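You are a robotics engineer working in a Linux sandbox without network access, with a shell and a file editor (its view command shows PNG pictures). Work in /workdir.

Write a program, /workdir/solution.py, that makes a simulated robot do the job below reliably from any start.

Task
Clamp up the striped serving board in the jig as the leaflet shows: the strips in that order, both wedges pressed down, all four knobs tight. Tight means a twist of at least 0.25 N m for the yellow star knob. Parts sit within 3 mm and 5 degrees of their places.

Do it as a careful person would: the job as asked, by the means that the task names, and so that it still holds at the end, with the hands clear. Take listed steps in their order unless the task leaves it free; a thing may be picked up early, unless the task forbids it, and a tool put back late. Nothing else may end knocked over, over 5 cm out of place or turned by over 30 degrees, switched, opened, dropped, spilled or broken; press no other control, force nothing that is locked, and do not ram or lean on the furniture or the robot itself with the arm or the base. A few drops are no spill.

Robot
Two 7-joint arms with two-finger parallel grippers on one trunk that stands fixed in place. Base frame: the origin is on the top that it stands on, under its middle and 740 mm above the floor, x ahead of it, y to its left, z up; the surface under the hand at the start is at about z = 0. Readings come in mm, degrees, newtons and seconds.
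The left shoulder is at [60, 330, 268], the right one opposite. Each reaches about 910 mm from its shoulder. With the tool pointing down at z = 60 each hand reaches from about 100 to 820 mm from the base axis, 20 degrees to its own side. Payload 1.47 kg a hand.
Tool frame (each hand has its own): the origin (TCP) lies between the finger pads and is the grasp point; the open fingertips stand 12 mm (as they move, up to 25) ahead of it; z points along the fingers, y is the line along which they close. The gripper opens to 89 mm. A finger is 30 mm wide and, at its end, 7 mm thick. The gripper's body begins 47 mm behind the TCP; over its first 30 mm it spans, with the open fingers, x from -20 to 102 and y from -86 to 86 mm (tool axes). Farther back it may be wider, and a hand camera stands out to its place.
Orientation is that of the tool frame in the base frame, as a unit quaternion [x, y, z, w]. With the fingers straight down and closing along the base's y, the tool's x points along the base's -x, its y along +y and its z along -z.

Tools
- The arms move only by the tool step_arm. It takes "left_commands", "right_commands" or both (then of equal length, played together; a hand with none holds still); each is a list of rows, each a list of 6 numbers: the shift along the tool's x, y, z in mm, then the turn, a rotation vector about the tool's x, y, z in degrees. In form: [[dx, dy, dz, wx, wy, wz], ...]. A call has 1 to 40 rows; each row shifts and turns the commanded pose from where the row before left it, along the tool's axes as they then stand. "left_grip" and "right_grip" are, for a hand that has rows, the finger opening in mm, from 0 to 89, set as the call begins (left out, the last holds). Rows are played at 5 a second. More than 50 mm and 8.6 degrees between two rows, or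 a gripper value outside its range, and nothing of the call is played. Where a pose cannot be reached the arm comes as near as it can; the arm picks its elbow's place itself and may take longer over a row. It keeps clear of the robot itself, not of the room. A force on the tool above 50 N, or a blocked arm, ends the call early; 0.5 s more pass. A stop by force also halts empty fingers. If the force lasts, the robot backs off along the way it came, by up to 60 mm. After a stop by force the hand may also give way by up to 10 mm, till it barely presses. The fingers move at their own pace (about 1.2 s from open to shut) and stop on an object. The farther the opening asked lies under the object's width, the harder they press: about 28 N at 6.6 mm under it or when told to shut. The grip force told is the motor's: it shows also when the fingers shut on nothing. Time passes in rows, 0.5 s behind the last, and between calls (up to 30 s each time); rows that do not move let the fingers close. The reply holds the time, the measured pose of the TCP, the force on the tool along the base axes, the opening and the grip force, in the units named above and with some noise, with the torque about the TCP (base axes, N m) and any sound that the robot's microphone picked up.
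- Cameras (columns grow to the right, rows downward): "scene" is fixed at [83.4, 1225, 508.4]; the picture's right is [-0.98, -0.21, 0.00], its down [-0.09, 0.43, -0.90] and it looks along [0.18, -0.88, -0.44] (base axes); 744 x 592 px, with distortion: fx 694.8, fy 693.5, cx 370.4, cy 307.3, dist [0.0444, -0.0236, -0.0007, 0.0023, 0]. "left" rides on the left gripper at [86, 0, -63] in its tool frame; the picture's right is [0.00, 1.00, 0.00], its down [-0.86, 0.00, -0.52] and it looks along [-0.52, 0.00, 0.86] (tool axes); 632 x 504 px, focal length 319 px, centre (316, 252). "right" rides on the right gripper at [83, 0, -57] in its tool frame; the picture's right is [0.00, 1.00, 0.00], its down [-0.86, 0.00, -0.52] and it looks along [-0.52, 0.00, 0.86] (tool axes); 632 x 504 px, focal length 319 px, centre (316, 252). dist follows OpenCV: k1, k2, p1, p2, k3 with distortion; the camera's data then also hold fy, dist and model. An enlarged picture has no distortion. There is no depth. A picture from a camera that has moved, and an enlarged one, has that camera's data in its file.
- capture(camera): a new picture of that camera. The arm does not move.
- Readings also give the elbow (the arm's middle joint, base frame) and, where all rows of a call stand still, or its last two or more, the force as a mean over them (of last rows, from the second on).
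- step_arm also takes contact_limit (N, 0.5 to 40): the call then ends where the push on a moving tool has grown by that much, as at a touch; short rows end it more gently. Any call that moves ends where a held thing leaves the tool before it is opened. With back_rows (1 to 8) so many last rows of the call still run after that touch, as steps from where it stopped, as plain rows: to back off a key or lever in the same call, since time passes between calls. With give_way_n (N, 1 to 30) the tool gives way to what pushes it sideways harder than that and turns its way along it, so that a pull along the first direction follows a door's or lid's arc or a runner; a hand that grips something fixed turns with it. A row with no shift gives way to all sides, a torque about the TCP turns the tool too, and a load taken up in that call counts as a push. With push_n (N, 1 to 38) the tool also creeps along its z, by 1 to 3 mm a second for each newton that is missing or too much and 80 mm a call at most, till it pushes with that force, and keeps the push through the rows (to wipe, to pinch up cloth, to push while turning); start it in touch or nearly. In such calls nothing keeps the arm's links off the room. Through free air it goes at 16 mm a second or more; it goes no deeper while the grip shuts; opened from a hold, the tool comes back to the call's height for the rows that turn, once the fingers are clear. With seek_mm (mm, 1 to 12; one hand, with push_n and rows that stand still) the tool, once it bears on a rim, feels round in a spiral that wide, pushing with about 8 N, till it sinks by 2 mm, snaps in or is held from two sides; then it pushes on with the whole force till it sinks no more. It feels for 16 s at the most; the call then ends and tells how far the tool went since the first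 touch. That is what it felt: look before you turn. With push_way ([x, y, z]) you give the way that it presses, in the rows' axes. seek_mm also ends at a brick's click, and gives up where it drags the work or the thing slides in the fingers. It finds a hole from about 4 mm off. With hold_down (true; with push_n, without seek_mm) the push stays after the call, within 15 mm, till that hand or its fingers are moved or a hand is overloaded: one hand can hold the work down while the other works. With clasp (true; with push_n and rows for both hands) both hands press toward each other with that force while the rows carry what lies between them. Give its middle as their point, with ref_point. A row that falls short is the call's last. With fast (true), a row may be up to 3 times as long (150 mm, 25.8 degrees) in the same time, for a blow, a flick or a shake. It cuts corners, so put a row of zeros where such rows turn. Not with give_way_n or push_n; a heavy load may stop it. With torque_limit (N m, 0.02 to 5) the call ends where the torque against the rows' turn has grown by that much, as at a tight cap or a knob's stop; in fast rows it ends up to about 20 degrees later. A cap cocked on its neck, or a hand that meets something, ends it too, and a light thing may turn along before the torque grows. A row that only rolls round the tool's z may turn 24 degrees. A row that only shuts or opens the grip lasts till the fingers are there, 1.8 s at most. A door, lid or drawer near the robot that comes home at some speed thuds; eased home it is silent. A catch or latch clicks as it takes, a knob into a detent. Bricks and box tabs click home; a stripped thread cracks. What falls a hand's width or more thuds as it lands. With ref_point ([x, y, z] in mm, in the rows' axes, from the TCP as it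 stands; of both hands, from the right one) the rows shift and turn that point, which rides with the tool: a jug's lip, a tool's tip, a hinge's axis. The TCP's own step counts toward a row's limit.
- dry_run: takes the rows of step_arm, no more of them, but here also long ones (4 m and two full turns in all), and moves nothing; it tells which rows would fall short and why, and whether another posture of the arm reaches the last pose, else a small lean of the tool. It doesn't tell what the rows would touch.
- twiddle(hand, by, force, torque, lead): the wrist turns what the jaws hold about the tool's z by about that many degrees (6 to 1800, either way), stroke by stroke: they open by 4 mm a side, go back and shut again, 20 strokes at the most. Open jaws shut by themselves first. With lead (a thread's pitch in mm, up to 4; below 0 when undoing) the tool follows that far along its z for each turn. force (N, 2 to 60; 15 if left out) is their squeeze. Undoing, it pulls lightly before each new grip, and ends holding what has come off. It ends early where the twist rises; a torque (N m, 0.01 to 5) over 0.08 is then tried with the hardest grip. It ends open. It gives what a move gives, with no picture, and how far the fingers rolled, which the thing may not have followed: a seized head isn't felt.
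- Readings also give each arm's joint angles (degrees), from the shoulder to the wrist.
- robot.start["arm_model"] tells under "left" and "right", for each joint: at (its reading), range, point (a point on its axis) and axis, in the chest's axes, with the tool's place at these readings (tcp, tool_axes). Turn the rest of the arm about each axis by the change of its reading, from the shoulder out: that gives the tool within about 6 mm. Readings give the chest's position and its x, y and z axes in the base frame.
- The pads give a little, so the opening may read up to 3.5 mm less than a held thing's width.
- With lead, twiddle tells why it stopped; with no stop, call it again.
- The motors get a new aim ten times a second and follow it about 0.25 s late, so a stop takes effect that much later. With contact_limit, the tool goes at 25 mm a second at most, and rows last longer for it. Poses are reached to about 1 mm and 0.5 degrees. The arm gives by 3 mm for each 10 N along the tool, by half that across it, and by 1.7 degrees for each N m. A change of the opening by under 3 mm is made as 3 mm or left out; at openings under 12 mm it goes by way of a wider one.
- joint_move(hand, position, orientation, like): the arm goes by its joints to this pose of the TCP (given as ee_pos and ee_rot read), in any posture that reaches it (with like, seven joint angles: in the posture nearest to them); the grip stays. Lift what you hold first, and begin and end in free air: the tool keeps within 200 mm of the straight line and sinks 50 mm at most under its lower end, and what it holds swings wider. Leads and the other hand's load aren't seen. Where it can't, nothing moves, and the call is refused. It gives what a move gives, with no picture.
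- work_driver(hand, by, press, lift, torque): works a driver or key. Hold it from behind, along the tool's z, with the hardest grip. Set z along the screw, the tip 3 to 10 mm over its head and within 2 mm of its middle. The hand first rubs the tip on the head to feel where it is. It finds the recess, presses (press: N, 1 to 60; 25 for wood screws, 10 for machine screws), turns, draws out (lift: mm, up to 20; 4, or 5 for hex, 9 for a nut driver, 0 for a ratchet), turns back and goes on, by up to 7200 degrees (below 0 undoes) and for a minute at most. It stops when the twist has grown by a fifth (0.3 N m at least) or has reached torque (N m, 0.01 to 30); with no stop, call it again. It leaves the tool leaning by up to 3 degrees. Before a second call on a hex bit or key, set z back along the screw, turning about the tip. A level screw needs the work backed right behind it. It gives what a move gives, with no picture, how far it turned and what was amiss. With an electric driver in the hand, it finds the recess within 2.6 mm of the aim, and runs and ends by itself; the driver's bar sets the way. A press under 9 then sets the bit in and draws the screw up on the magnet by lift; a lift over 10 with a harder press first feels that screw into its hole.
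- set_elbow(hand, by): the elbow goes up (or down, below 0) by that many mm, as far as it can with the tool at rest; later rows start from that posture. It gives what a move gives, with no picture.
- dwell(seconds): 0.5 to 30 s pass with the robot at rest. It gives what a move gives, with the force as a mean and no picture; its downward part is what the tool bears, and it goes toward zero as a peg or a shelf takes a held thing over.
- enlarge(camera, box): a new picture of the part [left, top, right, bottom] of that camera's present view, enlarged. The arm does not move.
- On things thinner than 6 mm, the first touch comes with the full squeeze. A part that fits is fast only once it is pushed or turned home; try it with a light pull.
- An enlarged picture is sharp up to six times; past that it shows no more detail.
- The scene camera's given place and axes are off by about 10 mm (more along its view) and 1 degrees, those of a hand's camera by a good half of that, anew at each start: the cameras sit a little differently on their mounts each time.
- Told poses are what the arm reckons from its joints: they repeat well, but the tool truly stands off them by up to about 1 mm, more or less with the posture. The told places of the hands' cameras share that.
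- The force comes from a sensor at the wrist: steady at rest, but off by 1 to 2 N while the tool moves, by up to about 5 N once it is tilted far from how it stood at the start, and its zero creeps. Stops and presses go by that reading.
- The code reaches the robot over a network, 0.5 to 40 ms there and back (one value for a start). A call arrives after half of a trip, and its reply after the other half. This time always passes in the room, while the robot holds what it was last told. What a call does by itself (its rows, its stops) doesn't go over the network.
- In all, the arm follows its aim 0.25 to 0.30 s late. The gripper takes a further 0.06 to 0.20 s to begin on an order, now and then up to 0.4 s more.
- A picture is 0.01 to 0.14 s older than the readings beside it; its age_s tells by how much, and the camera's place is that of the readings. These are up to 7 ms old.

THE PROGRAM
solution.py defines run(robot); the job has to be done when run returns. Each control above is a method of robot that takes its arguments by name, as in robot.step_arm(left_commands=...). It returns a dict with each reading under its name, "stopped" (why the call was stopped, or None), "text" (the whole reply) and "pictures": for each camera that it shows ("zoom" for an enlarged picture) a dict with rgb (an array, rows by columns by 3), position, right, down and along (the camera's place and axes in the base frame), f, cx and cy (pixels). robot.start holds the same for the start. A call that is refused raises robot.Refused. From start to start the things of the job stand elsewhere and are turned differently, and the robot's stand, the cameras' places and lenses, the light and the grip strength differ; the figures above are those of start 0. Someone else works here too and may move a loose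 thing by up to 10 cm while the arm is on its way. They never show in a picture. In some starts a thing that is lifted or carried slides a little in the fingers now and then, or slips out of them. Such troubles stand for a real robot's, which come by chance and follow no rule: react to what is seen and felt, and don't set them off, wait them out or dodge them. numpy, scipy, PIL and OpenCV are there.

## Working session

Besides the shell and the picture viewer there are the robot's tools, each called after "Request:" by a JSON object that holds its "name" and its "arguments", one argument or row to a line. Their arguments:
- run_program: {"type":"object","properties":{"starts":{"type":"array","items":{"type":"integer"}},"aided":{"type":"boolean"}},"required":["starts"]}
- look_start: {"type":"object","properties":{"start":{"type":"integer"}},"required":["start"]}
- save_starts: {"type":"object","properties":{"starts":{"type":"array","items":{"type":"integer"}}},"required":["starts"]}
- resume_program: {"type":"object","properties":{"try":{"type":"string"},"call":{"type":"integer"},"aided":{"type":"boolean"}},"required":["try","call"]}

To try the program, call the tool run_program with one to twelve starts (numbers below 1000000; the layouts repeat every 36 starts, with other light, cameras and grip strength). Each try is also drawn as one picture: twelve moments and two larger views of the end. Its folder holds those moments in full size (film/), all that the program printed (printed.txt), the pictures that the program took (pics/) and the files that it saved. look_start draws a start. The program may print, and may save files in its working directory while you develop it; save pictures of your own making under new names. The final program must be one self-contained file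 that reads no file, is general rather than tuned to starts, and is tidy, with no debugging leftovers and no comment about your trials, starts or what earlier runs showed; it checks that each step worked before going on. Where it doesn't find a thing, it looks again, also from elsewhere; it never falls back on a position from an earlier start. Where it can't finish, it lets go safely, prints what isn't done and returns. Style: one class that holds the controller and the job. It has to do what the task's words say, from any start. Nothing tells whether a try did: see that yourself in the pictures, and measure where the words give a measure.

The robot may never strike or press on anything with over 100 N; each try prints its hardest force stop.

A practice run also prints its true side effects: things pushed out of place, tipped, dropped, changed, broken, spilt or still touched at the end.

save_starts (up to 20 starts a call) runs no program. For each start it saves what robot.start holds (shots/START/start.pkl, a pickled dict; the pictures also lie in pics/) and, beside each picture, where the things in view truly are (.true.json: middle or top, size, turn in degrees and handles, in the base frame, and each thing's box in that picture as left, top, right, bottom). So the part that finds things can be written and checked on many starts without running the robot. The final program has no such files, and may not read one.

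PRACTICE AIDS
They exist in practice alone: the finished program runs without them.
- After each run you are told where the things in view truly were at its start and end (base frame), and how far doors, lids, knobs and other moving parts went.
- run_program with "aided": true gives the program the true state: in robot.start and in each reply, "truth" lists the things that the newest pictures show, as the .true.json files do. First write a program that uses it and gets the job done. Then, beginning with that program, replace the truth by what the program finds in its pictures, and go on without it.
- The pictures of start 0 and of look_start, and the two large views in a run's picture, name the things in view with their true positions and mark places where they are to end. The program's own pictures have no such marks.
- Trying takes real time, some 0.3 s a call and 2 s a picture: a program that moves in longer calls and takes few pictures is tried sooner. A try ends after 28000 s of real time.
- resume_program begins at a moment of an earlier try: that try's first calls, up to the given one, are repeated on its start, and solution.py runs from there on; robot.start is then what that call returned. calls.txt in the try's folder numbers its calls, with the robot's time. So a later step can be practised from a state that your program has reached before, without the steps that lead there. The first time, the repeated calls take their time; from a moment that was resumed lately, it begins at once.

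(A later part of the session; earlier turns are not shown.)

```bash
cd /workdir
grep -n "====\|##\|END" runs/016_start0/log.txt | cut -c1-150; grep -n "====\|##\|END\|fit sits" runs/016_start1/log.txt | cut -c1-150 | head -40
```

```text
1:==== Finding the jig and the parts () call 0
41:==== Laying strip 1 (0,) call 52
86:==== Laying strip 2 (1,) call 90
130:==== Laying strip 3 (2,) call 126
172:==== Laying strip 4 (3,) call 160
213:==== Laying strip 5 (4,) call 193
253:==== Laying strip 6 (5,) call 225
295:==== Laying strip 7 (6,) call 259
337:==== Laying the pressure bar () call 293
375:==== Setting a wedge (-50,) call 325
430:## Setting a wedge: the wedge doesn't go in.
479:==== Setting a wedge (50,) call 413
547:==== Pressing a wedge (-50,) call 474
555:==== Pressing a wedge (50,) call 481
563:==== Laying an oak bar (-96,) call 488
602:==== Laying an oak bar (96,) call 522
636:==== Starting a knob ((-96, -108),) call 550
669:==== Running a knob down ((-96, -108), 1400) call 581
684:==== Starting a knob ((-96, 108),) call 594
718:==== Running a knob down ((-96, 108), 2800) call 625
847:==== Running a knob down ((-96, -108), 2800) call 752
861:==== Tightening a knob ((-96, -108),) call 764
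870:## Tightening a knob: the knob doesn't get tight.
893:## Tightening a knob: the knob doesn't get tight.
916:## Tightening a knob: the knob doesn't get tight.
940:==== Tightening a knob ((-96, 108),) call 839
951:==== Starting a knob ((96, -108),) call 848
966:## Starting a knob: there is no way there.
974:## Starting a knob: there is no way there.
982:## Starting a knob: there is no way there.
990:## Starting a knob: there is no way there.
998:## Starting a knob: there is no way there.
1003:## Not done: starting a knob; running a knob down; starting a knob; running a knob down; running a knob down; tightening a knob; tightening a kno
1005:END 1970.3424620628357
1:==== Finding the jig and the parts () call 0
43:==== Laying strip 1 (0,) call 54
84:   fit sits cherry strip 0.96 0.99 [-0.2  0.2  0.1  0.  -0.  -0. ]
85:==== Laying strip 2 (1,) call 88
125:   fit sits narrow maple strip 0.94 0.99 [ 0.1 -0.3  0.  -0.   0.   0. ]
126:==== Laying strip 3 (2,) call 121
169:   fit sits walnut strip 0.94 0.98 [0.7 0.1 0.  0.  0.  0. ]
170:==== Laying strip 4 (3,) call 158
211:   fit sits wide maple strip 0.96 0.99 [0.6 0.1 0.1 0.  0.  0. ]
212:==== Laying strip 5 (4,) call 192
253:   fit sits walnut strip 0.93 0.98 [ 0.4 -0.   0.1  0.   0.  -0. ]
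254:==== Laying strip 6 (5,) call 226
295:   fit sits narrow maple strip 0.94 0.99 [-0.2 -3.5 -0.  -0.  -0.  -0. ]
296:## Laying strip 6: the narrow maple strip isn't in its place.
324:## Laying strip 6: no narrow maple strip can be taken.
352:## Laying strip 6: no narrow maple strip can be taken.
383:## Laying strip 6: no narrow maple strip can be taken.
414:## Laying strip 6: no narrow maple strip can be taken.
418:## Not done: laying strip 6; laying strip 7; laying the pressure bar; setting a wedge; setting a wedge; pressing a wedge; pressing a wedge; laying
421:END 518.3718807697296
```

View /workdir/runs/016_start0/film.png

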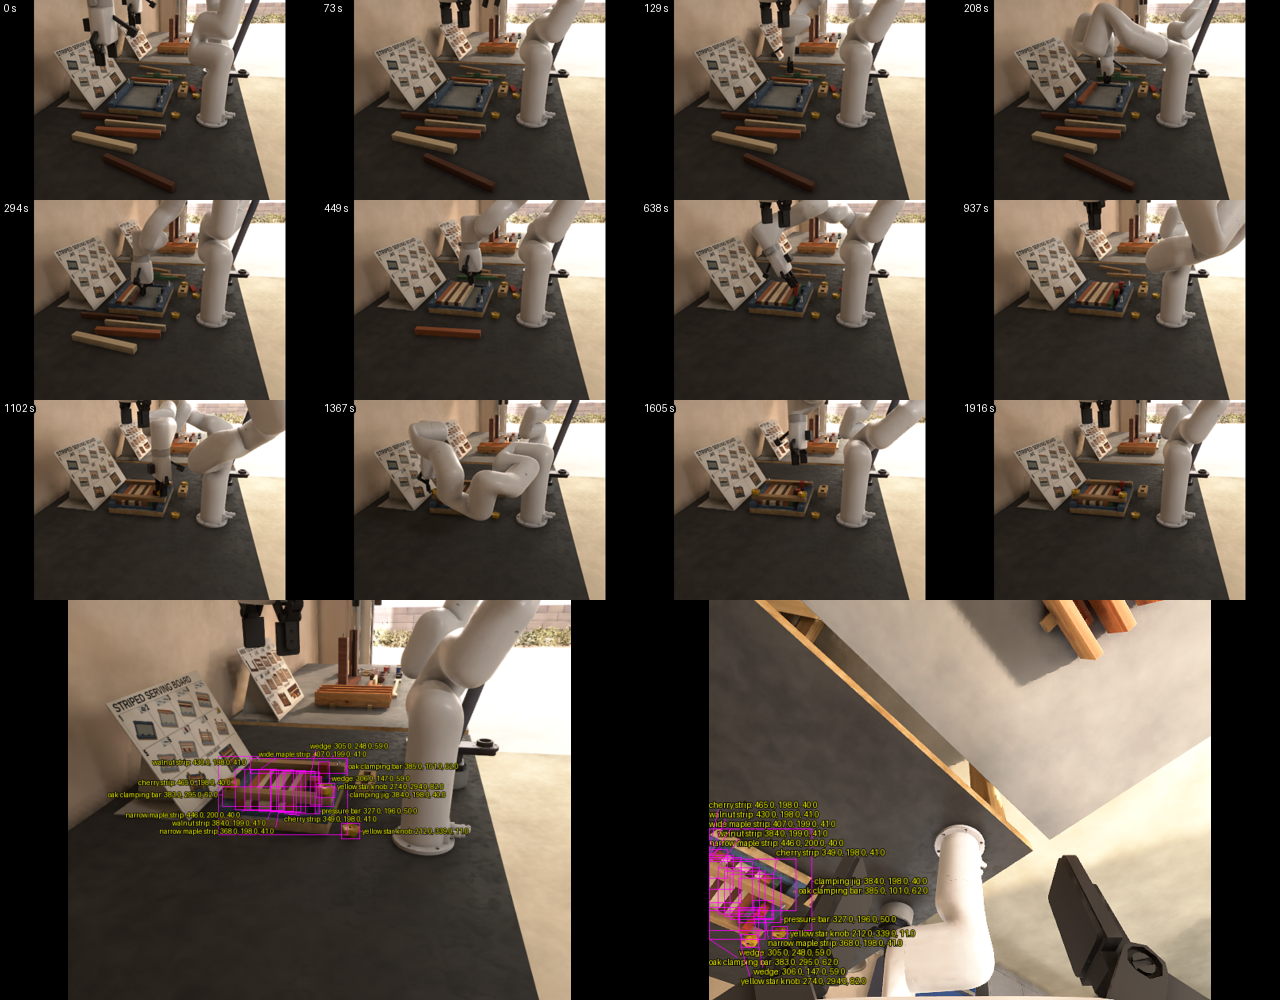

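```bash
cd /workdir; sed -n '375,600p' runs/016_start0/log.txt | grep -v "reach<travel\|LOOK" | cut -c1-250 | sed 's/step //; s/stopped in row/SR/; s/the force on the tool changed by as much as was asked.*/TOUCH/' | head -150
```

```text
==== Setting a wedge (-50,) call 325
   plan ('wedge', array([161.9,  19.9,   7.2]), 'right', 7.3, False, array([ -0. ,  18.5,  40.8, 110.4, 110.4, -29.6]))
328 580/447 r grip<look_at<inspect<fetch 1 {'right_grip': 89.0} p [296.0, -564.2, 419.3] F [0.2, -0.2, -1.4] o 88.5 q [ 13 -35 -36 108 -20 100  23]  
   inspect knob(139,117,11) knob(86,217,11) knob(211,340,11) wedg(210,75,15) oak (346,-175,9) oak (448,-290,9) wedg(104,-1,7) knob(216,-41,11) wedg(494,872,15) wedg(163,20,7)
   plan ('wedge', array([162.8,  20.1,   6.9]), 'right', 7.0, False, array([ -0. ,  18.5,  40.8, 110.4, 110.4, -29.6]))
336 597/458 r grip<pick<fetch<set_wedge 1 {'right_grip': 40.82392616668767} p [167.5, 12.0, 93.0] F [0.1, -0.2, -1.3] o 41.2 q [171  28 -95 142  27  51 -66]  
   fit pick wedge 0.89 0.92 [-0.3 -0.1  0.  -0.   0.1  0. ]
340 601/461 r reach<pick<fetch<set_wedge 2  p [175.9, -15.4, 70.8] F [-0.3, -0.3, -1.0] o 41.2 q [ 130  -59  -84  169   68  -11 -142]  
341 603/462 r feel<pick<fetch<set_wedge 5 {'contact_limit': 6} p [176.1, -15.5, 55.4] F [-0.4, -0.4, -1.0] o 41.2 q [ 132  -64  -90  168   64  -14 -143]  
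342 606/463 r feel<pick<fetch<set_wedge 14 {'contact_limit': 6} p [175.8, -15.3, 31.4] F [-0.4, -0.4, -0.9] o 41.2 q [ 135  -71  -98  167   57  -20 -145]  
   feel 0.6
343 608/465 r grip<pick<fetch<set_wedge 1 {'right_grip': 16.0} p [175.8, -15.3, 31.4] F [-0.4, -0.4, -0.9] o 24.0 q [ 135  -71  -98  167   57  -20 -145]  
344 609/465 r reach<rise<pick<fetch 3  p [175.9, -15.8, 85.7] F [-0.5, -0.3, -1.3] o 24.0 q [ 124  -50  -76  169   71   -1 -139]  
   track_jig (True, array([-0.4,  0.5,  0.2]))
   fit track_load wedge 0.63 0.92 [-0.  -3.3 -1.2  0.9  0.   0. ]
348 618/474 r reach<insert<set_wedge 2  p [331.2, 249.8, 145.3] F [0.1, -0.4, -1.8] o 24.0 q [ 61  61 -18  39  39 100  50]  
349 620/474 r feel<insert<set_wedge 3 {'contact_limit': 5} p [331.0, 250.0, 137.2] F [0.0, -0.3, -1.6] o 24.0 q [ 61  61 -18  41  39  99  49]  
350 622/477 r feel<insert<set_wedge 20 {'contact_limit': 5} p [331.2, 250.1, 121.2] F [0.1, -0.5, -0.7] o 24.0 q [ 62  61 -17  43  39  97  48] SR 11 (right hand): TOUCH
   feel 21.7
351 623/478 r reach<rise<insert<set_wedge 2  p [331.2, 250.3, 125.9] F [-0.1, -0.2, -1.6] o 24.0 q [ 62  61 -17  42  39  98  48]  
352 624/478 r reach<insert<set_wedge 2  p [330.5, 248.4, 126.7] F [0.0, -0.3, -1.6] o 24.0 q [ 62  60 -18  44  39  97  48]  
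353 626/480 r feel<insert<set_wedge 15 {'contact_limit': 5} p [331.2, 248.1, 121.3] F [0.0, -0.4, -0.6] o 24.0 q [ 62  60 -18  44  39  96  48] SR 6 (right hand): TOUCH
   feel 21.8
354 627/481 r reach<rise<insert<set_wedge 2  p [331.4, 248.2, 126.7] F [-0.2, -0.5, -1.8] o 24.0 q [ 62  60 -17  44  38  97  48]  
355 628/481 r reach<insert<set_wedge 2  p [330.8, 251.3, 126.4] F [0.0, -0.5, -1.7] o 24.0 q [ 61  61 -17  42  39  98  49]  
356 629/483 r feel<insert<set_wedge 15 {'contact_limit': 5} p [330.0, 251.2, 120.6] F [0.0, -0.8, -1.5] o 24.0 q [ 62  62 -17  42  39  97  48] SR 5 (right hand): TOUCH
   feel 21.1
357 630/484 r reach<rise<insert<set_wedge 2  p [330.4, 251.2, 126.5] F [0.2, -0.4, -1.7] o 24.0 q [ 61  61 -17  41  39  98  49]  
358 631/484 r reach<insert<set_wedge 2  p [329.6, 249.9, 125.4] F [0.1, -0.4, -1.6] o 24.0 q [ 62  60 -17  44  38  97  49]  
359 633/486 r feel<insert<set_wedge 14 {'contact_limit': 5} p [329.7, 249.9, 121.2] F [0.1, -0.6, -0.8] o 24.0 q [ 62  60 -17  44  38  96  48] SR 6 (right hand): TOUCH
   feel 21.7
360 634/487 r reach<rise<insert<set_wedge 2  p [330.0, 250.0, 126.2] F [0.2, -0.4, -1.8] o 24.0 q [ 62  60 -17  43  38  97  49]  
361 635/487 r reach<insert<set_wedge 2  p [331.9, 250.4, 126.0] F [0.0, -0.2, -1.5] o 24.0 q [ 61  62 -16  41  38  98  49]  
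362 636/489 r feel<insert<set_wedge 15 {'contact_limit': 5} p [332.3, 250.3, 121.3] F [0.1, -0.5, -1.0] o 24.0 q [ 61  62 -16  41  38  98  49] SR 6 (right hand): TOUCH
   feel 21.8
363 638/490 r reach<rise<insert<set_wedge 2  p [332.3, 250.2, 126.2] F [0.0, -0.3, -1.8] o 24.0 q [ 61  62 -16  40  38  98  49]  
364 638/490 r reach<insert<set_wedge 2  p [331.1, 246.5, 125.7] F [0.2, -0.1, -1.9] o 24.0 q [ 62  58 -17  47  38  95  47]  
365 640/492 r feel<insert<set_wedge 15 {'contact_limit': 5} p [331.0, 247.5, 121.0] F [0.0, -0.5, -1.3] o 24.0 q [ 62  60 -16  45  38  96  48] SR 7 (right hand): TOUCH
   feel 21.5
366 641/493 r reach<rise<insert<set_wedge 2  p [331.6, 247.0, 126.0] F [0.1, -0.3, -1.6] o 24.0 q [ 62  60 -16  44  38  97  48]  
367 642/494 r reach<insert<set_wedge 2  p [330.4, 251.6, 125.6] F [-0.6, -2.6, -2.3] o 24.0 q [ 61  62 -16  40  38  98  50]  
368 643/495 r reach<insert<set_wedge 2  p [331.7, 253.9, 126.6] F [0.1, -0.5, -1.7] o 24.0 q [ 61  62 -16  40  38  98  49]  
369 645/496 r feel<insert<set_wedge 15 {'contact_limit': 5} p [331.7, 253.5, 121.1] F [0.2, -0.5, -0.9] o 24.0 q [ 61  62 -16  41  38  97  49] SR 6 (right hand): TOUCH
   feel 21.6
370 646/497 r reach<rise<insert<set_wedge 2  p [331.7, 253.2, 126.1] F [0.1, -0.4, -1.8] o 24.0 q [ 61  62 -15  40  38  98  49]  
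## Setting a wedge: the wedge doesn't go in.
371 647/498 r recover 2  p [331.4, 253.4, 149.8] F [0.1, -0.4, -2.0] o 24.0 q [ 60  62 -15  36  37 101  51]  
   fit track_load wedge 0.67 0.99 [ 0.  -1.5 -0.7 -0.3 -0.  -0. ]
377 657/506 r reach<put_down<recover 2  p [358.3, -39.3, 77.8] F [0.1, -0.2, -1.6] o 24.0 q [  28   37    2   97   22   92 -157]  
378 659/508 r feel<put_down<recover 7 {'contact_limit': 5} p [358.2, -40.3, 52.5] F [0.0, -0.3, -1.5] o 24.0 q [  28   39    3   97   21   89 -158]  
379 662/510 r feel<put_down<recover 12 {'contact_limit': 5} p [358.6, -40.4, 32.2] F [0.3, -0.4, -1.6] o 24.0 q [  28   42    3   96   21   87 -159]  
   feel -0.1
380 663/510 r grip<release<put_down<recover 1 {'right_grip': 36.0} p [358.7, -40.0, 32.9] F [0.3, -0.5, -1.4] o 36.0 q [  28   42    3   96   21   87 -158]  
381 664/511 r reach<rise<put_down<recover 3  p [358.0, -40.3, 87.5] F [0.2, -0.3, -1.5] o 36.0 q [  28   36    2   97   22   93 -157]  
   plan ('wedge', array([320. , -40.1,   7.2]), 'left', 4.3, False, array([  0. ,  19.2,  36.2, 100.8, 100.8, -41.8]))
   inspect knob(139,117,11) knob(86,217,11) knob(211,340,11) wedg(210,75,15) oak (346,-175,9) oak (448,-290,9) wedg(104,-1,7) knob(214,-39,11) wedg(494,872,15) wedg(321,-40,7)
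   plan ('wedge', array([320.9, -40. ,   7. ]), 'left', 4.0, False, array([  0. ,  19.2,  36.2, 100.8, 100.8, -41.8]))
391 687/526 l grip<pick<fetch<set_wedge 1 {'left_grip': 41.0} p [317.8, -50.8, 109.2] F [0.1, -0.1, 0.5] o 40.8 q [-76 -21 129 117  17  59 -17]  
   fit pick wedge 0.89 0.93 [-0.2 -0.2  0.1 -0.  -0.1 -0. ]
395 694/529 l reach<pick<fetch<set_wedge 2  p [353.7, -40.4, 70.8] F [0.0, 0.2, 0.8] o 40.8 q [-116  -37  151   97   37   85 -160]  
396 695/530 l feel<pick<fetch<set_wedge 4 {'contact_limit': 6} p [354.5, -40.0, 55.8] F [0.0, 0.0, 0.6] o 40.8 q [-116  -39  151   97   37   83 -161]  
397 698/531 l feel<pick<fetch<set_wedge 14 {'contact_limit': 6} p [354.2, -40.0, 31.5] F [-0.1, 0.1, 0.6] o 40.8 q [-116  -42  152   97   39   82 -162]  
   feel 0.5
398 700/532 l grip<pick<fetch<set_wedge 1 {'left_grip': 16.0} p [354.3, -40.0, 31.5] F [0.0, 0.0, 0.9] o 24.0 q [-116  -42  152   97   39   82 -162]  
399 702/533 l reach<rise<pick<fetch 3  p [353.9, -40.7, 86.9] F [-0.2, -0.2, 0.4] o 24.0 q [-116  -36  151   96   36   86 -159]  
   track_jig (True, array([-0.4, -0.2,  0. ]))
   fit track_load wedge 0.57 0.76 [-0.2 -1.1  0.3 -0.6  0.1  0. ]
405 713/542 l reach<insert<set_wedge 2  p [327.8, 250.1, 139.9] F [0.0, 0.1, 0.8] o 24.0 q [-117  -13  125  125   14   91   -1]  
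406 714/543 l feel<insert<set_wedge 3 {'contact_limit': 5} p [327.9, 250.2, 133.0] F [0.0, -0.1, 0.9] o 24.0 q [-117  -14  126  126   14   90   -1]  
407 719/549 l feel<insert<set_wedge 21 {'contact_limit': 5} p [328.7, 250.6, 95.2] F [0.0, -0.2, -1.9] o 24.0 q [-120  -20  128  126   18   86   -5] SR 21 (left hand): TOUCH
   feel 0.9
408 720/550 l grip<release<set_wedge 1 {'left_grip': 34.0} p [328.7, 250.5, 96.3] F [-0.3, 0.0, 0.8] o 34.0 q [-120  -20  128  126   18   86   -5]  
409 721/550 l reach<rise<set_wedge 3  p [328.0, 250.6, 155.9] F [-0.1, 0.0, 0.6] o 34.0 q [-115  -11  123  124   12   94    0]  
410 723/551 l grip<look_at<sits<set_wedge 1 {'left_grip': 89.0} p [328.1, 250.5, 155.7] F [-0.1, 0.0, 0.7] o 88.5 q [-115  -11  123  124   13   94    0]  
   track_jig (True, array([ 0.5, -0.4, -0.2]))
   fit sits wedge 0.93 0.95 [-0.2  0.4 -0.   0.  -0.1 -0.9]
==== Setting a wedge (50,) call 413
   plan ('wedge', array([104. ,  -1.3,   7.1]), 'right', 9.3, array([320. , -80.2,   7.2]), array([  0. ,  25.1,  -5.9,  58.1,  58.1, -75.7]))
416 754/583 r grip<look_at<inspect<fetch 1 {'right_grip': 89.0} p [294.1, -564.8, 420.0] F [-0.1, -0.4, -1.7] o 88.8 q [-24 -26 -14 109  -6  95   7]  
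   inspect knob(139,118,11) knob(86,217,11) knob(211,340,11) wedg(210,75,15) oak (346,-175,9) oak (448,-290,9) knob(214,-39,11) wedg(494,872,15) wedg(104,-1,8)
   plan ('wedge', array([104.4,  -0.8,   7.6]), 'right', 9.1, array([400. , -80.2,   7.2]), array([  0. ,  25.1,  -5.9,  58.1,  58.1, -75.7]))
427 798/623 r grip<pick<fetch<set_wedge 1 {'right_grip': 33.64248793150219} p [93.4, -1.4, 92.6] F [0.1, -0.2, -1.7] o 34.0 q [ 52 -12  28 153  23  42  61]  
   fit pick wedge 0.87 0.94 [-0.3 -0.3  1.1  0.1 -0.2 -0. ]
431 802/626 r reach<pick<fetch<set_wedge 2  p [107.5, 6.7, 72.1] F [0.2, -0.1, -1.6] o 34.0 q [ 52   8  26 134   1  60  12]  
432 803/626 r feel<pick<fetch<set_wedge 5 {'contact_limit': 6} p [107.7, 6.6, 55.9] F [0.1, -0.3, -1.6] o 34.0 q [ 52  11  26 134   0  57  13]  
433 807/628 r feel<pick<fetch<set_wedge 14 {'contact_limit': 6} p [108.0, 6.4, 32.1] F [0.1, -0.2, -1.5] o 34.0 q [ 53  14  25 135  -1  53  14]  
   feel 0.6
434 808/629 r grip<pick<fetch<set_wedge 1 {'right_grip': 16.0} p [108.0, 6.4, 32.2] F [0.0, -0.3, -1.4] o 24.0 q [ 53  14  25 135  -1  53  14]  
435 810/630 r reach<rise<pick<fetch 3  p [107.7, 6.9, 88.0] F [0.2, -0.3, -2.0] o 24.0 q [ 51   6  27 134   2  62  12]  
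   fit track_load wedge 0.59 0.97 [-0.1  0.5  0.   2.1  0.   0. ]
439 815/635 r reach<put_down<fetch<set_wedge 2  p [390.9, -74.9, 71.3] F [-0.3, -0.1, -1.9] o 24.0 q [ 33   5  11 142 -46  34 -65]  
440 817/637 r feel<put_down<fetch<set_wedge 7 {'contact_limit': 5} p [390.9, -74.9, 45.6] F [-0.1, -0.3, -1.7] o 24.0 q [ 34   9  10 141 -52  33 -60]  
441 819/639 r feel<put_down<fetch<set_wedge 11 {'contact_limit': 5} p [391.4, -75.2, 32.7] F [-0.3, -0.6, -1.1] o 24.0 q [ 38  11   5 141 -53  31 -59] SR 9 (right hand): TOUCH
   feel 6.6
442 820/639 r grip<release<put_down<fetch 1 {'right_grip': 36.0} p [391.4, -75.2, 32.6] F [0.0, -0.1, -1.7] o 36.0 q [ 38  11   5 141 -53  31 -59]  
443 822/640 r reach<rise<put_down<fetch 3  p [390.6, -75.4, 87.9] F [-0.1, 0.0, -1.9] o 36.0 q [ 38   2   7 142 -42  37 -69]  
   plan ('wedge', array([400. , -80.2,   7.2]), 'right', 3.8, False, array([   0. ,   19.2,   30.2,  100.8, -100.8,   41.8]))
444 824/642 r grip<look_at<inspect<fetch 1 {'right_grip': 89.0} p [390.6, -75.4, 87.5] F [-0.1, -0.1, -1.7] o 88.8 q [ 38   2   7 142 -42  37 -69]  
   inspect knob(139,118,11) knob(86,217,11) knob(211,340,11) wedg(210,75,15) oak (346,-175,9) oak (448,-290,9) knob(214,-39,11) wedg(494,872,15) wedg(399,-80,7)
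   plan ('wedge', array([399.4, -79.8,   7.3]), 'right', 3.8, False, array([   0. ,   19.2,   30.2,  100.8, -100.8,   41.8]))
452 844/653 r grip<pick<fetch<set_wedge 1 {'right_grip': 41.0} p [404.3, -71.0, 92.9] F [0.1, -0.4, -1.9] o 40.8 q [ 39   0  -3 144  10  26 147]  
   fit pick wedge 0.76 0.86 [-0.2 -0.3 -0.7 -0.1  0.6  0.1]
456 848/656 r reach<pick<fetch<set_wedge 2  p [421.7, -93.6, 70.3] F [0.0, -0.5, -1.8] o 40.8 q [ 22  24  -2 114  29  70  31]  
457 850/657 r feel<pick<fetch<set_wedge 5 {'contact_limit': 6} p [421.8, -93.2, 55.0] F [0.2, -0.7, -1.9] o 40.8 q [ 22  26  -2 114  30  68  30]  
458 854/659 r feel<pick<fetch<set_wedge 14 {'contact_limit': 6} p [423.0, -92.9, 30.5] F [0.1, -0.4, -1.7] o 40.8 q [ 22  29  -2 114  31  66  28]  
   feel 0.3
459 855/660 r grip<pick<fetch<set_wedge 1 {'right_grip': 16.0} p [423.1, -93.0, 30.5] F [0.0, -0.7, -1.7] o 24.0 q [ 22  29  -2 114  31  66  28]  
460 856/661 r reach<rise<pick<fetch 3  p [423.1, -93.1, 85.6] F [0.2, -0.5, -2.0] o 24.0 q [ 21  23  -2 113  29  72  32]  
   track_jig (True, array([0.2, 0.2, 0.2]))
   fit track_load wedge 0.37 0.98 [ 0.1  0.3 -0.  -0.6  0.   0. ]
464 866/669 r reach<insert<set_wedge 2  p [326.2, 150.3, 135.8] F [0.3, -0.6, -1.9] o 24.0 q [  24   50   36   73    8   89 -125]  
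465 867/670 r feel<insert<set_wedge 3 {'contact_limit': 5} p [326.4, 149.9, 126.6] F [0.2, -0.5, -1.7] o 24.0 q [  24   51   36   73    7   89 -126]  
466 872/674 r feel<insert<set_wedge 20 {'contact_limit': 5} p [327.8, 149.5, 91.0] F [1.5, -1.1, 2.6] o 24.0 q [  24   54   35   74    7   85 -127]  
   feel 1.9
467 873/675 r grip<release<set_wedge 1 {'right_grip': 34.0} p [327.8, 149.4, 90.9] F [0.2, -0.5, -1.6] o 34.0 q [  24   54   35   74    7   85 -127]  
468 874/675 r reach<rise<set_wedge 3  p [326.7, 149.8, 149.1] F [0.0, -0.4, -2.1] o 34.0 q [  24   49   37   72    8   91 -124]  
   track_jig (True, array([-0.3, -0.1, -0.2]))
   fit sits wedge 0.95 0.98 [ 0.6  0.1 -0.  -0.  -0.  -0.9]
==== Pressing a wedge (-50,) call 474
475 892/685 l grip<go_to_any<press_wedge 1 {'left_grip': 0.0} p [280.8, 125.9, 273.4] F [0.0, 0.1, 0.5] o 0.0 q [-87  42 154 142 -36  84 109]  
478 901/690 l feel<press_wedge 16 {'contact_limit': 6} p [309.9, 250.9, 112.3] F [-0.3, 0.3, 1.5] o 0.0 q [-106   56  120  162  -51   66   57] SR 15 (left hand): TOUCH
   feel 4.0
479 904/695 l press_wedge 12 {'push_n': 36} p [310.8, 251.1, 112.2] F [-9.7, 7.3, 35.0] o 0.0 q [-105   56  120  162  -51   66   57]  
480 905/696 l press_wedge 2  p [307.8, 250.3, 123.5] F [0.0, 0.2, 0.4] o 0.0 q [-106   58  123  162  -50   69   57]  
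481 906/696 l reach<press_wedge 2  p [307.6, 249.1, 137.3] F [0.0, 0.4, 0.5] o 0.0 q [-106   59  125  161  -47   71   57]  
==== Pressing a wedge (50,) call 481
482 906/697 l grip<go_to_any<press_wedge 1 {'left_grip': 0.0} p [307.6, 249.2, 137.2] F [0.0, 0.3, 0.5] o 0.0 q [-106   59  125  161  -47   71   57]  
485 915/702 l feel<press_wedge 16 {'contact_limit': 6} p [308.5, 150.8, 112.2] F [-0.1, 0.0, 1.4] o 0.0 q [-81  44 116 155 -47  58  72] SR 16 (left hand): TOUCH
   feel 3.9
486 918/706 l press_wedge 12 {'push_n': 36} p [309.5, 149.2, 112.4] F [-8.1, 7.4, 34.0] o 0.0 q [-81  44 115 155 -47  58  71]  
487 919/707 l press_wedge 2  p [307.5, 151.7, 124.0] F [0.1, 0.2, 0.4] o 0.0 q [-83  46 118 155 -46  61  72]  
488 920/707 l reach<press_wedge 2  p [308.5, 149.9, 136.8] F [-0.1, 0.1, 0.5] o 0.0 q [-82  46 120 153 -44  63  71]  
==== Laying an oak bar (-96,) call 488
   plan ('oak bar', array([ 346.4, -174.8,    9.1]), 'left', 0.5, False, array([-45. ,  -0. ,  18.8,   0. , 180. ,   0. ]))
491 928/714 r grip<look_at<inspect<fetch 1 {'right_grip': 89.0} p [294.9, -565.1, 419.8] F [-0.2, 0.0, -2.0] o 88.8 q [-47 -25   1 109   0  95  -1]  
   inspect knob(139,118,11) knob(86,217,11) knob(211,340,11) wedg(210,75,15) oak (448,-290,9) knob(214,-39,11) wedg(494,872,15) oak (347,-175,9)
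   plan ('oak bar', array([ 346.8, -175. ,    9. ]), 'left', 0.8, False, array([ 45. ,   0. ,  18.8, 180. ,   0. ,   0. ]))
498 940/723 l grip<pick<fetch<lay_oak_bar 1 {'left_grip': 45.0} p [295.5, 565.0, 420.5] F [0.1, 0.0, 0.5] o 45.2 q [-121   64  138  103  -45  123   53]  
   fit pick oak bar 0.95 1.00 [-0.1 -0.   0.  -0.  -0.   0.1]
504 952/730 l reach<pick<fetch<lay_oak_bar 2  p [302.5, -175.0, 67.0] F [-0.1, 0.2, 0.9] o 45.2 q [  6  86  93  99 -85  92 -74]  
505 954/731 l feel<pick<fetch<lay_oak_bar 4 {'contact_limit': 6} p [302.0, -175.1, 53.3] F [0.0, 0.4, 0.8] o 45.2 q [  6  86  91 100 -86  91 -74]  
506 957/732 l feel<pick<fetch<lay_oak_bar 14 {'contact_limit': 6} p [302.2, -174.9, 27.2] F [0.1, -0.2, 0.5] o 45.2 q [  5  88  89 101 -89  89 -74]  
   feel -0.6
507 959/733 l grip<pick<fetch<lay_oak_bar 1 {'left_grip': 20.0} p [302.3, -175.0, 27.3] F [-0.1, 0.0, 0.8] o 28.0 q [  5  88  90 100 -88  89 -74]  
508 960/734 l reach<rise<pick<fetch 3  p [302.3, -175.6, 82.4] F [0.0, 0.1, -0.2] o 28.0 q [  6  85  95  99 -84  93 -74]  
   track_jig (True, array([-0.5,  0.1,  0.1]))
   fit track_load oak bar 0.69 0.86 [ 0.   0.1  0.5 -0.   0.1  0.1]
514 971/744 l reach<insert<lay_oak_bar 2  p [432.0, 296.0, 120.2] F [0.1, 0.2, -0.2] o 28.0 q [-85  73 103 139 -69  85  55]  
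515 972/744 l feel<insert<lay_oak_bar 3 {'contact_limit': 5} p [432.0, 296.2, 111.7] F [0.2, 0.4, -0.2] o 28.0 q [-85  73 102 140 -70  85  56]  
516 976/748 l feel<insert<lay_oak_bar 19 {'contact_limit': 5} p [432.0, 296.0, 80.4] F [-0.3, 0.5, 1.0] o 28.0 q [-84  73  97 141 -74  81  56] SR 19 (left hand): TOUCH
```

```bash
cd /workdir; sed -n '636,740p' runs/016_start0/log.txt | grep -v "reach<travel\|LOOK" | cut -c1-280 | sed 's/step //; s/stopped in row/SR/; s/the force on the tool changed by as much as was asked.*/TOUCH/'
```

```text
==== Starting a knob ((-96, -108),) call 550
   plan ('knob', array([139.4, 118.3,  11. ]), 'right', 0.1, False, array([   0. ,    0. ,   18.3,  145.6, -105.8,   -0. ]))
   inspect knob(86,217,11) knob(211,340,11) wedg(210,75,15) knob(214,-39,11) wedg(494,872,15) knob(140,118,11)
   plan ('knob', array([139.6, 117.6,  11.3]), 'right', 0.4, False, array([   0. ,    0. ,   18.3,  145.6, -105.8,   -0. ]))
562 1068/817 r grip<pick<fetch<start_knob 1 {'right_grip': 52.5} p [294.2, -564.8, 420.9] F [-0.2, 0.2, -1.7] o 52.8 q [-75 -27  21 109   9  97 -10]  
   fit pick knob 0.92 0.96 [ 0.2  0.3 -0.  -0.   0.  -0.1]
566 1076/822 r reach<pick<fetch<start_knob 2  p [139.3, 117.7, 69.7] F [-0.2, 0.1, -1.5] o 52.8 q [ 39  15  40 130 -16  38 142]  
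567 1078/823 r feel<pick<fetch<start_knob 5 {'contact_limit': 6} p [139.9, 118.0, 54.1] F [-0.4, 0.2, -1.5] o 52.8 q [ 41  18  38 131 -19  36 144]  
568 1081/824 r feel<pick<fetch<start_knob 14 {'contact_limit': 6} p [139.5, 117.8, 29.6] F [-0.4, 0.4, -1.4] o 52.8 q [ 43  21  35 131 -23  33 146]  
   feel 0.1
569 1083/826 r grip<pick<fetch<start_knob 1 {'right_grip': 27.5} p [139.6, 117.8, 29.7] F [-0.3, 0.3, -1.3] o 35.5 q [ 43  21  35 131 -23  33 146]  
570 1084/827 r reach<rise<pick<fetch 3  p [139.0, 118.1, 85.0] F [-0.3, 0.3, -1.8] o 35.5 q [ 38  13  41 130 -13  40 139]  
   track_jig (True, array([ 0.3,  0.2, -0.1]))
   fit track_load knob 0.44 0.83 [ 0.  -0.1  0.3  0.5  0.1  0. ]
577 1102/843 r feel<start_knob 10 {'contact_limit': 4} p [279.2, 296.4, 109.9] F [-0.1, 0.9, -1.8] o 36.0 q [  36   64   65   67  -56   79 -121] SR 7 (right hand): TOUCH
   feel 5.7
578 1119/900 r start_knob 5 {'push_n': 8, 'seek_mm': 5} p [274.9, 291.9, 107.4] F [-8.4, -7.5, 6.0] o 35.5 q [  36   62   63   69  -54   78 -120]  the right tool went since the first touch: [-4.3, -4.9, -2.0]
579 1122/911 r roll<start_knob 12 {'push_n': 5, 'ref_point': [0.12506913371333894, 0.027735377977506914, 18.121506748717962]} p [273.5, 292.1, 105.5] F [-9.8, -6.0, 4.5] o 35.5 q [ 62  45  13  72  -9  63 148]  
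580 1123/913 r start_knob 8 {'contact_limit': 4} p [273.5, 292.1, 105.5] F [-1.5, 0.4, -1.2] o 35.5 q [ 62  45  12  72  -9  63 148] SR 2 (right hand): TOUCH
581 1124/915 r grip<release<start_knob 1 {'right_grip': 45.5} p [273.5, 292.1, 105.4] F [-0.6, 0.4, -1.4] o 45.5 q [ 62  45  12  72  -9  63 148]  
==== Running a knob down ((-96, -108), 1400) call 581
582 1126/915 r reach<rise<over_knob<run_down 3  p [273.6, 291.8, 145.8] F [-0.4, 0.4, -1.5] o 45.5 q [ 62  43  13  69  -8  68 147]  
583 1126/916 r grip<over_knob<run_down 1 {'right_grip': 46.0} p [273.8, 291.8, 145.5] F [-0.4, 0.4, -1.4] o 45.5 q [ 62  43  13  69  -8  68 147]  
   track_jig (False, array([0., 0., 0.]))
588 1142/924 r reach<over_knob<run_down 2  p [279.4, 295.6, 137.5] F [-0.7, 0.6, -1.5] o 45.5 q [  40   57   56   65  -46   78 -125]  
589 1143/925 r feel<over_knob<run_down 3 {'contact_limit': 6} p [279.2, 296.1, 132.4] F [-0.4, 0.4, -1.1] o 45.5 q [  39   57   56   67  -46   77 -124]  
590 1146/926 r feel<over_knob<run_down 12 {'contact_limit': 6} p [279.4, 296.2, 112.0] F [-0.5, 0.4, -1.4] o 45.5 q [  40   59   55   66  -47   76 -124]  
   feel -0.3
591 1147/927 r reach<run_down 2  p [279.4, 296.0, 113.0] F [-0.5, 0.3, -1.5] o 45.5 q [  39   58   55   67  -47   75 -124]  
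592 1148/929 r grip<run_down 1 {'right_grip': 26.0} p [279.9, 295.5, 113.0] F [0.4, -2.1, -0.8] o 35.5 q [  39   58   55   67  -47   75 -124]  
593 1149/933 r roll<run_down 12 {'torque_limit': 0.13} p [281.5, 291.2, 113.1] F [0.6, 2.5, -1.5] o 35.5 q [ 40  56  51  69 -43  73 -88] SR 3 (right hand): the torque grew by the amount asked; the commanded pose is now the measured one 
594 1150/934 r grip<run_down 1 {'right_grip': 46.0} p [281.5, 291.2, 113.1] F [-0.5, 0.4, -1.4] o 46.0 q [ 40  56  51  69 -43  73 -88]  
==== Starting a knob ((-96, 108),) call 594
   plan ('knob', array([214.1, -39. ,  11. ]), 'left', 0.3, False, array([  0. ,   0. ,  18.3, 171.2, -55.6,  -0. ]))
   inspect knob(86,217,11) knob(211,340,11) wedg(210,75,15) wedg(494,872,15) knob(215,-39,11)
   plan ('knob', array([214.7, -39.2,  11.3]), 'left', 0.0, False, array([ -0. ,  -0. ,  18.3, 105.8, 145.6,   0. ]))
606 1181/957 l grip<pick<fetch<start_knob 1 {'left_grip': 52.5} p [209.3, -44.1, 100.1] F [0.1, 0.1, 0.7] o 52.8 q [-80  -6 147 131   6  52   3]  
   fit pick knob 0.90 0.94 [ 0.1 -0.5 -0.   0.   0.   0.4]
610 1189/962 l reach<pick<fetch<start_knob 2  p [215.2, -39.2, 69.8] F [0.1, 0.4, 0.7] o 52.8 q [-64  -5 132 142   6  34 136]  
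611 1191/962 l feel<pick<fetch<start_knob 5 {'contact_limit': 6} p [214.3, -39.5, 54.2] F [0.0, 0.2, 0.8] o 52.8 q [-65  -8 133 143  11  31 133]  
612 1194/964 l feel<pick<fetch<start_knob 14 {'contact_limit': 6} p [214.3, -39.6, 29.1] F [0.3, 0.0, 0.6] o 52.8 q [-67 -14 137 142  20  28 127]  
   feel -0.4
613 1196/965 l grip<pick<fetch<start_knob 1 {'left_grip': 27.5} p [214.3, -39.6, 29.2] F [0.2, 0.0, 0.9] o 35.5 q [-67 -14 137 142  20  28 127]  
614 1197/966 l reach<rise<pick<fetch 3  p [214.6, -39.0, 84.5] F [0.4, -0.1, 0.4] o 35.5 q [-59  -1 127 142   2  37 140]  
   track_jig (False, array([0., 0., 0.]))
   fit track_load knob 0.31 0.58 [ 1.4 -3.1 -7.6 10.2  3.4  0. ]
621 1216/982 l feel<start_knob 9 {'contact_limit': 4} p [492.6, 293.5, 110.6] F [0.0, 0.2, 0.5] o 35.5 q [-76  64  94 128 -66  78 -93]  
   feel -1.0
622 1233/1027 l start_knob 5 {'push_n': 8, 'seek_mm': 5} p [489.8, 296.6, 106.5] F [-5.4, 3.2, 14.5] o 35.5 q [-77  62  94 129 -66  75 -94]  the left tool went since the first touch: [-3.3, 3.2, -1.7]
623 1234/1032 l roll<start_knob 12 {'push_n': 5, 'ref_point': [-3.5052334360277655, 0.3776830447759494, 25.551906425809392]} p [489.8, 296.3, 106.2] F [-0.8, -9.0, 4.3] o 35.5 q [ -76   70   96  129  -71   82 -175]  left hand out of reach, approached as far as the arm can: r
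624 1235/1035 l start_knob 8 {'contact_limit': 4} p [489.7, 296.3, 106.2] F [-0.2, 0.2, 0.2] o 35.5 q [ -76   71   96  129  -71   83 -175] SR 2 (left hand): TOUCH
625 1236/1037 l grip<release<start_knob 1 {'left_grip': 45.5} p [489.7, 296.3, 106.2] F [0.0, 0.0, 0.6] o 45.5 q [ -76   71   96  129  -71   83 -175]  
==== Running a knob down ((-96, 108), 2800) call 625
626 1238/1038 l reach<rise<over_knob<run_down 2  p [489.9, 296.5, 146.5] F [0.0, 0.0, 0.6] o 45.5 q [ -75   74  103  126  -69   90 -175]  
627 1238/1038 l grip<over_knob<run_down 1 {'left_grip': 46.0} p [489.7, 296.5, 146.3] F [-0.1, 0.1, 0.7] o 45.5 q [ -75   74  103  126  -69   90 -175]  
   track_jig (False, array([0., 0., 0.]))
631 1245/1042 l reach<over_knob<run_down 2  p [494.9, 295.1, 138.2] F [0.2, 0.1, 0.7] o 45.5 q [-76  64  98 126 -63  81 -94]  
632 1246/1043 l feel<over_knob<run_down 3 {'contact_limit': 6} p [495.1, 295.4, 132.2] F [0.0, 0.2, 0.9] o 45.5 q [-76  64  97 126 -64  80 -94]  
633 1249/1046 l feel<over_knob<run_down 11 {'contact_limit': 6} p [494.9, 295.6, 112.4] F [0.3, 0.4, 0.6] o 45.5 q [-76  64  95 128 -67  78 -93]  
   feel 0.1
634 1250/1047 l reach<run_down 2  p [495.7, 295.5, 111.9] F [-0.4, 0.9, 0.1] o 46.0 q [-75  64  94 127 -66  78 -94]  
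635 1251/1051 l grip<run_down 1 {'left_grip': 26.0} p [493.7, 299.1, 112.4] F [-8.0, 8.9, 5.9] o 37.2 q [-76  64  95 127 -66  79 -94]  
636 1253/1059 l roll<run_down 12 {'torque_limit': 0.13} p [492.6, 292.9, 111.9] F [-6.9, -5.0, 5.4] o 37.2 q [ -68  100  108  126  -87  111 -175]  left hand out of reach, approached as far as the arm can: row 4 (row 4: joint 7 at its end (1 is at the shoulder); short by 2.0 
637 1255/1062 l grip<run_down 1 {'left_grip': 46.0} p [492.5, 292.8, 111.9] F [0.3, 0.2, 0.8] o 46.5 q [ -68  100  108  126  -87  111 -174]  
638 1256/1062 l roll<run_down 4  p [494.6, 297.0, 109.5] F [0.1, 0.4, 0.7] o 46.5 q [-70  94 105 126 -84 105 -87]  
639 1257/1064 l reach<run_down 2  p [494.9, 294.9, 111.3] F [-1.4, 1.6, -0.4] o 46.5 q [-70  94 105 126 -84 105 -88]  
640 1259/1068 l grip<run_down 1 {'left_grip': 26.0} p [494.0, 299.8, 112.8] F [-7.7, 11.6, 3.4] o 36.5 q [-70  94 106 125 -83 106 -88]  
641 1260/1073 l roll<run_down 12 {'torque_limit': 0.13} p [493.2, 292.8, 112.4] F [-7.6, -2.9, 3.6] o 36.0 q [ -68   99  108  126  -86  110 -174]  left hand out of reach, approached as far as the arm can: row 4 (row 4: joint 7 at its end (1 is at the shoulder); short by 0.0 
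642 1262/1076 l grip<run_down 1 {'left_grip': 46.0} p [493.2, 292.8, 112.4] F [0.0, 0.0, 0.7] o 46.0 q [ -68   99  108  126  -86  110 -175]  
643 1263/1077 l roll<run_down 4  p [495.3, 295.7, 111.2] F [0.0, 1.6, 0.4] o 46.5 q [-69  97 107 126 -85 108 -87]  
644 1264/1080 l reach<run_down 2  p [495.2, 295.5, 111.2] F [-0.4, 2.3, -0.1] o 46.5 q [-69  97 107 126 -85 108 -87]  
645 1265/1084 l grip<run_down 1 {'left_grip': 26.0} p [493.6, 298.3, 112.5] F [-8.3, 10.9, 2.3] o 37.2 q [-69  97 107 126 -85 109 -88]  
646 1266/1089 l roll<run_down 12 {'torque_limit': 0.13} p [492.8, 293.8, 111.9] F [-5.3, -2.7, 4.7] o 37.2 q [ -67  101  109  126  -87  112 -174]  left hand out of reach, approached as far as the arm can: row 4 (row 4: joint 7 at its end (1 is at the shoulder); short by 2.0 
```

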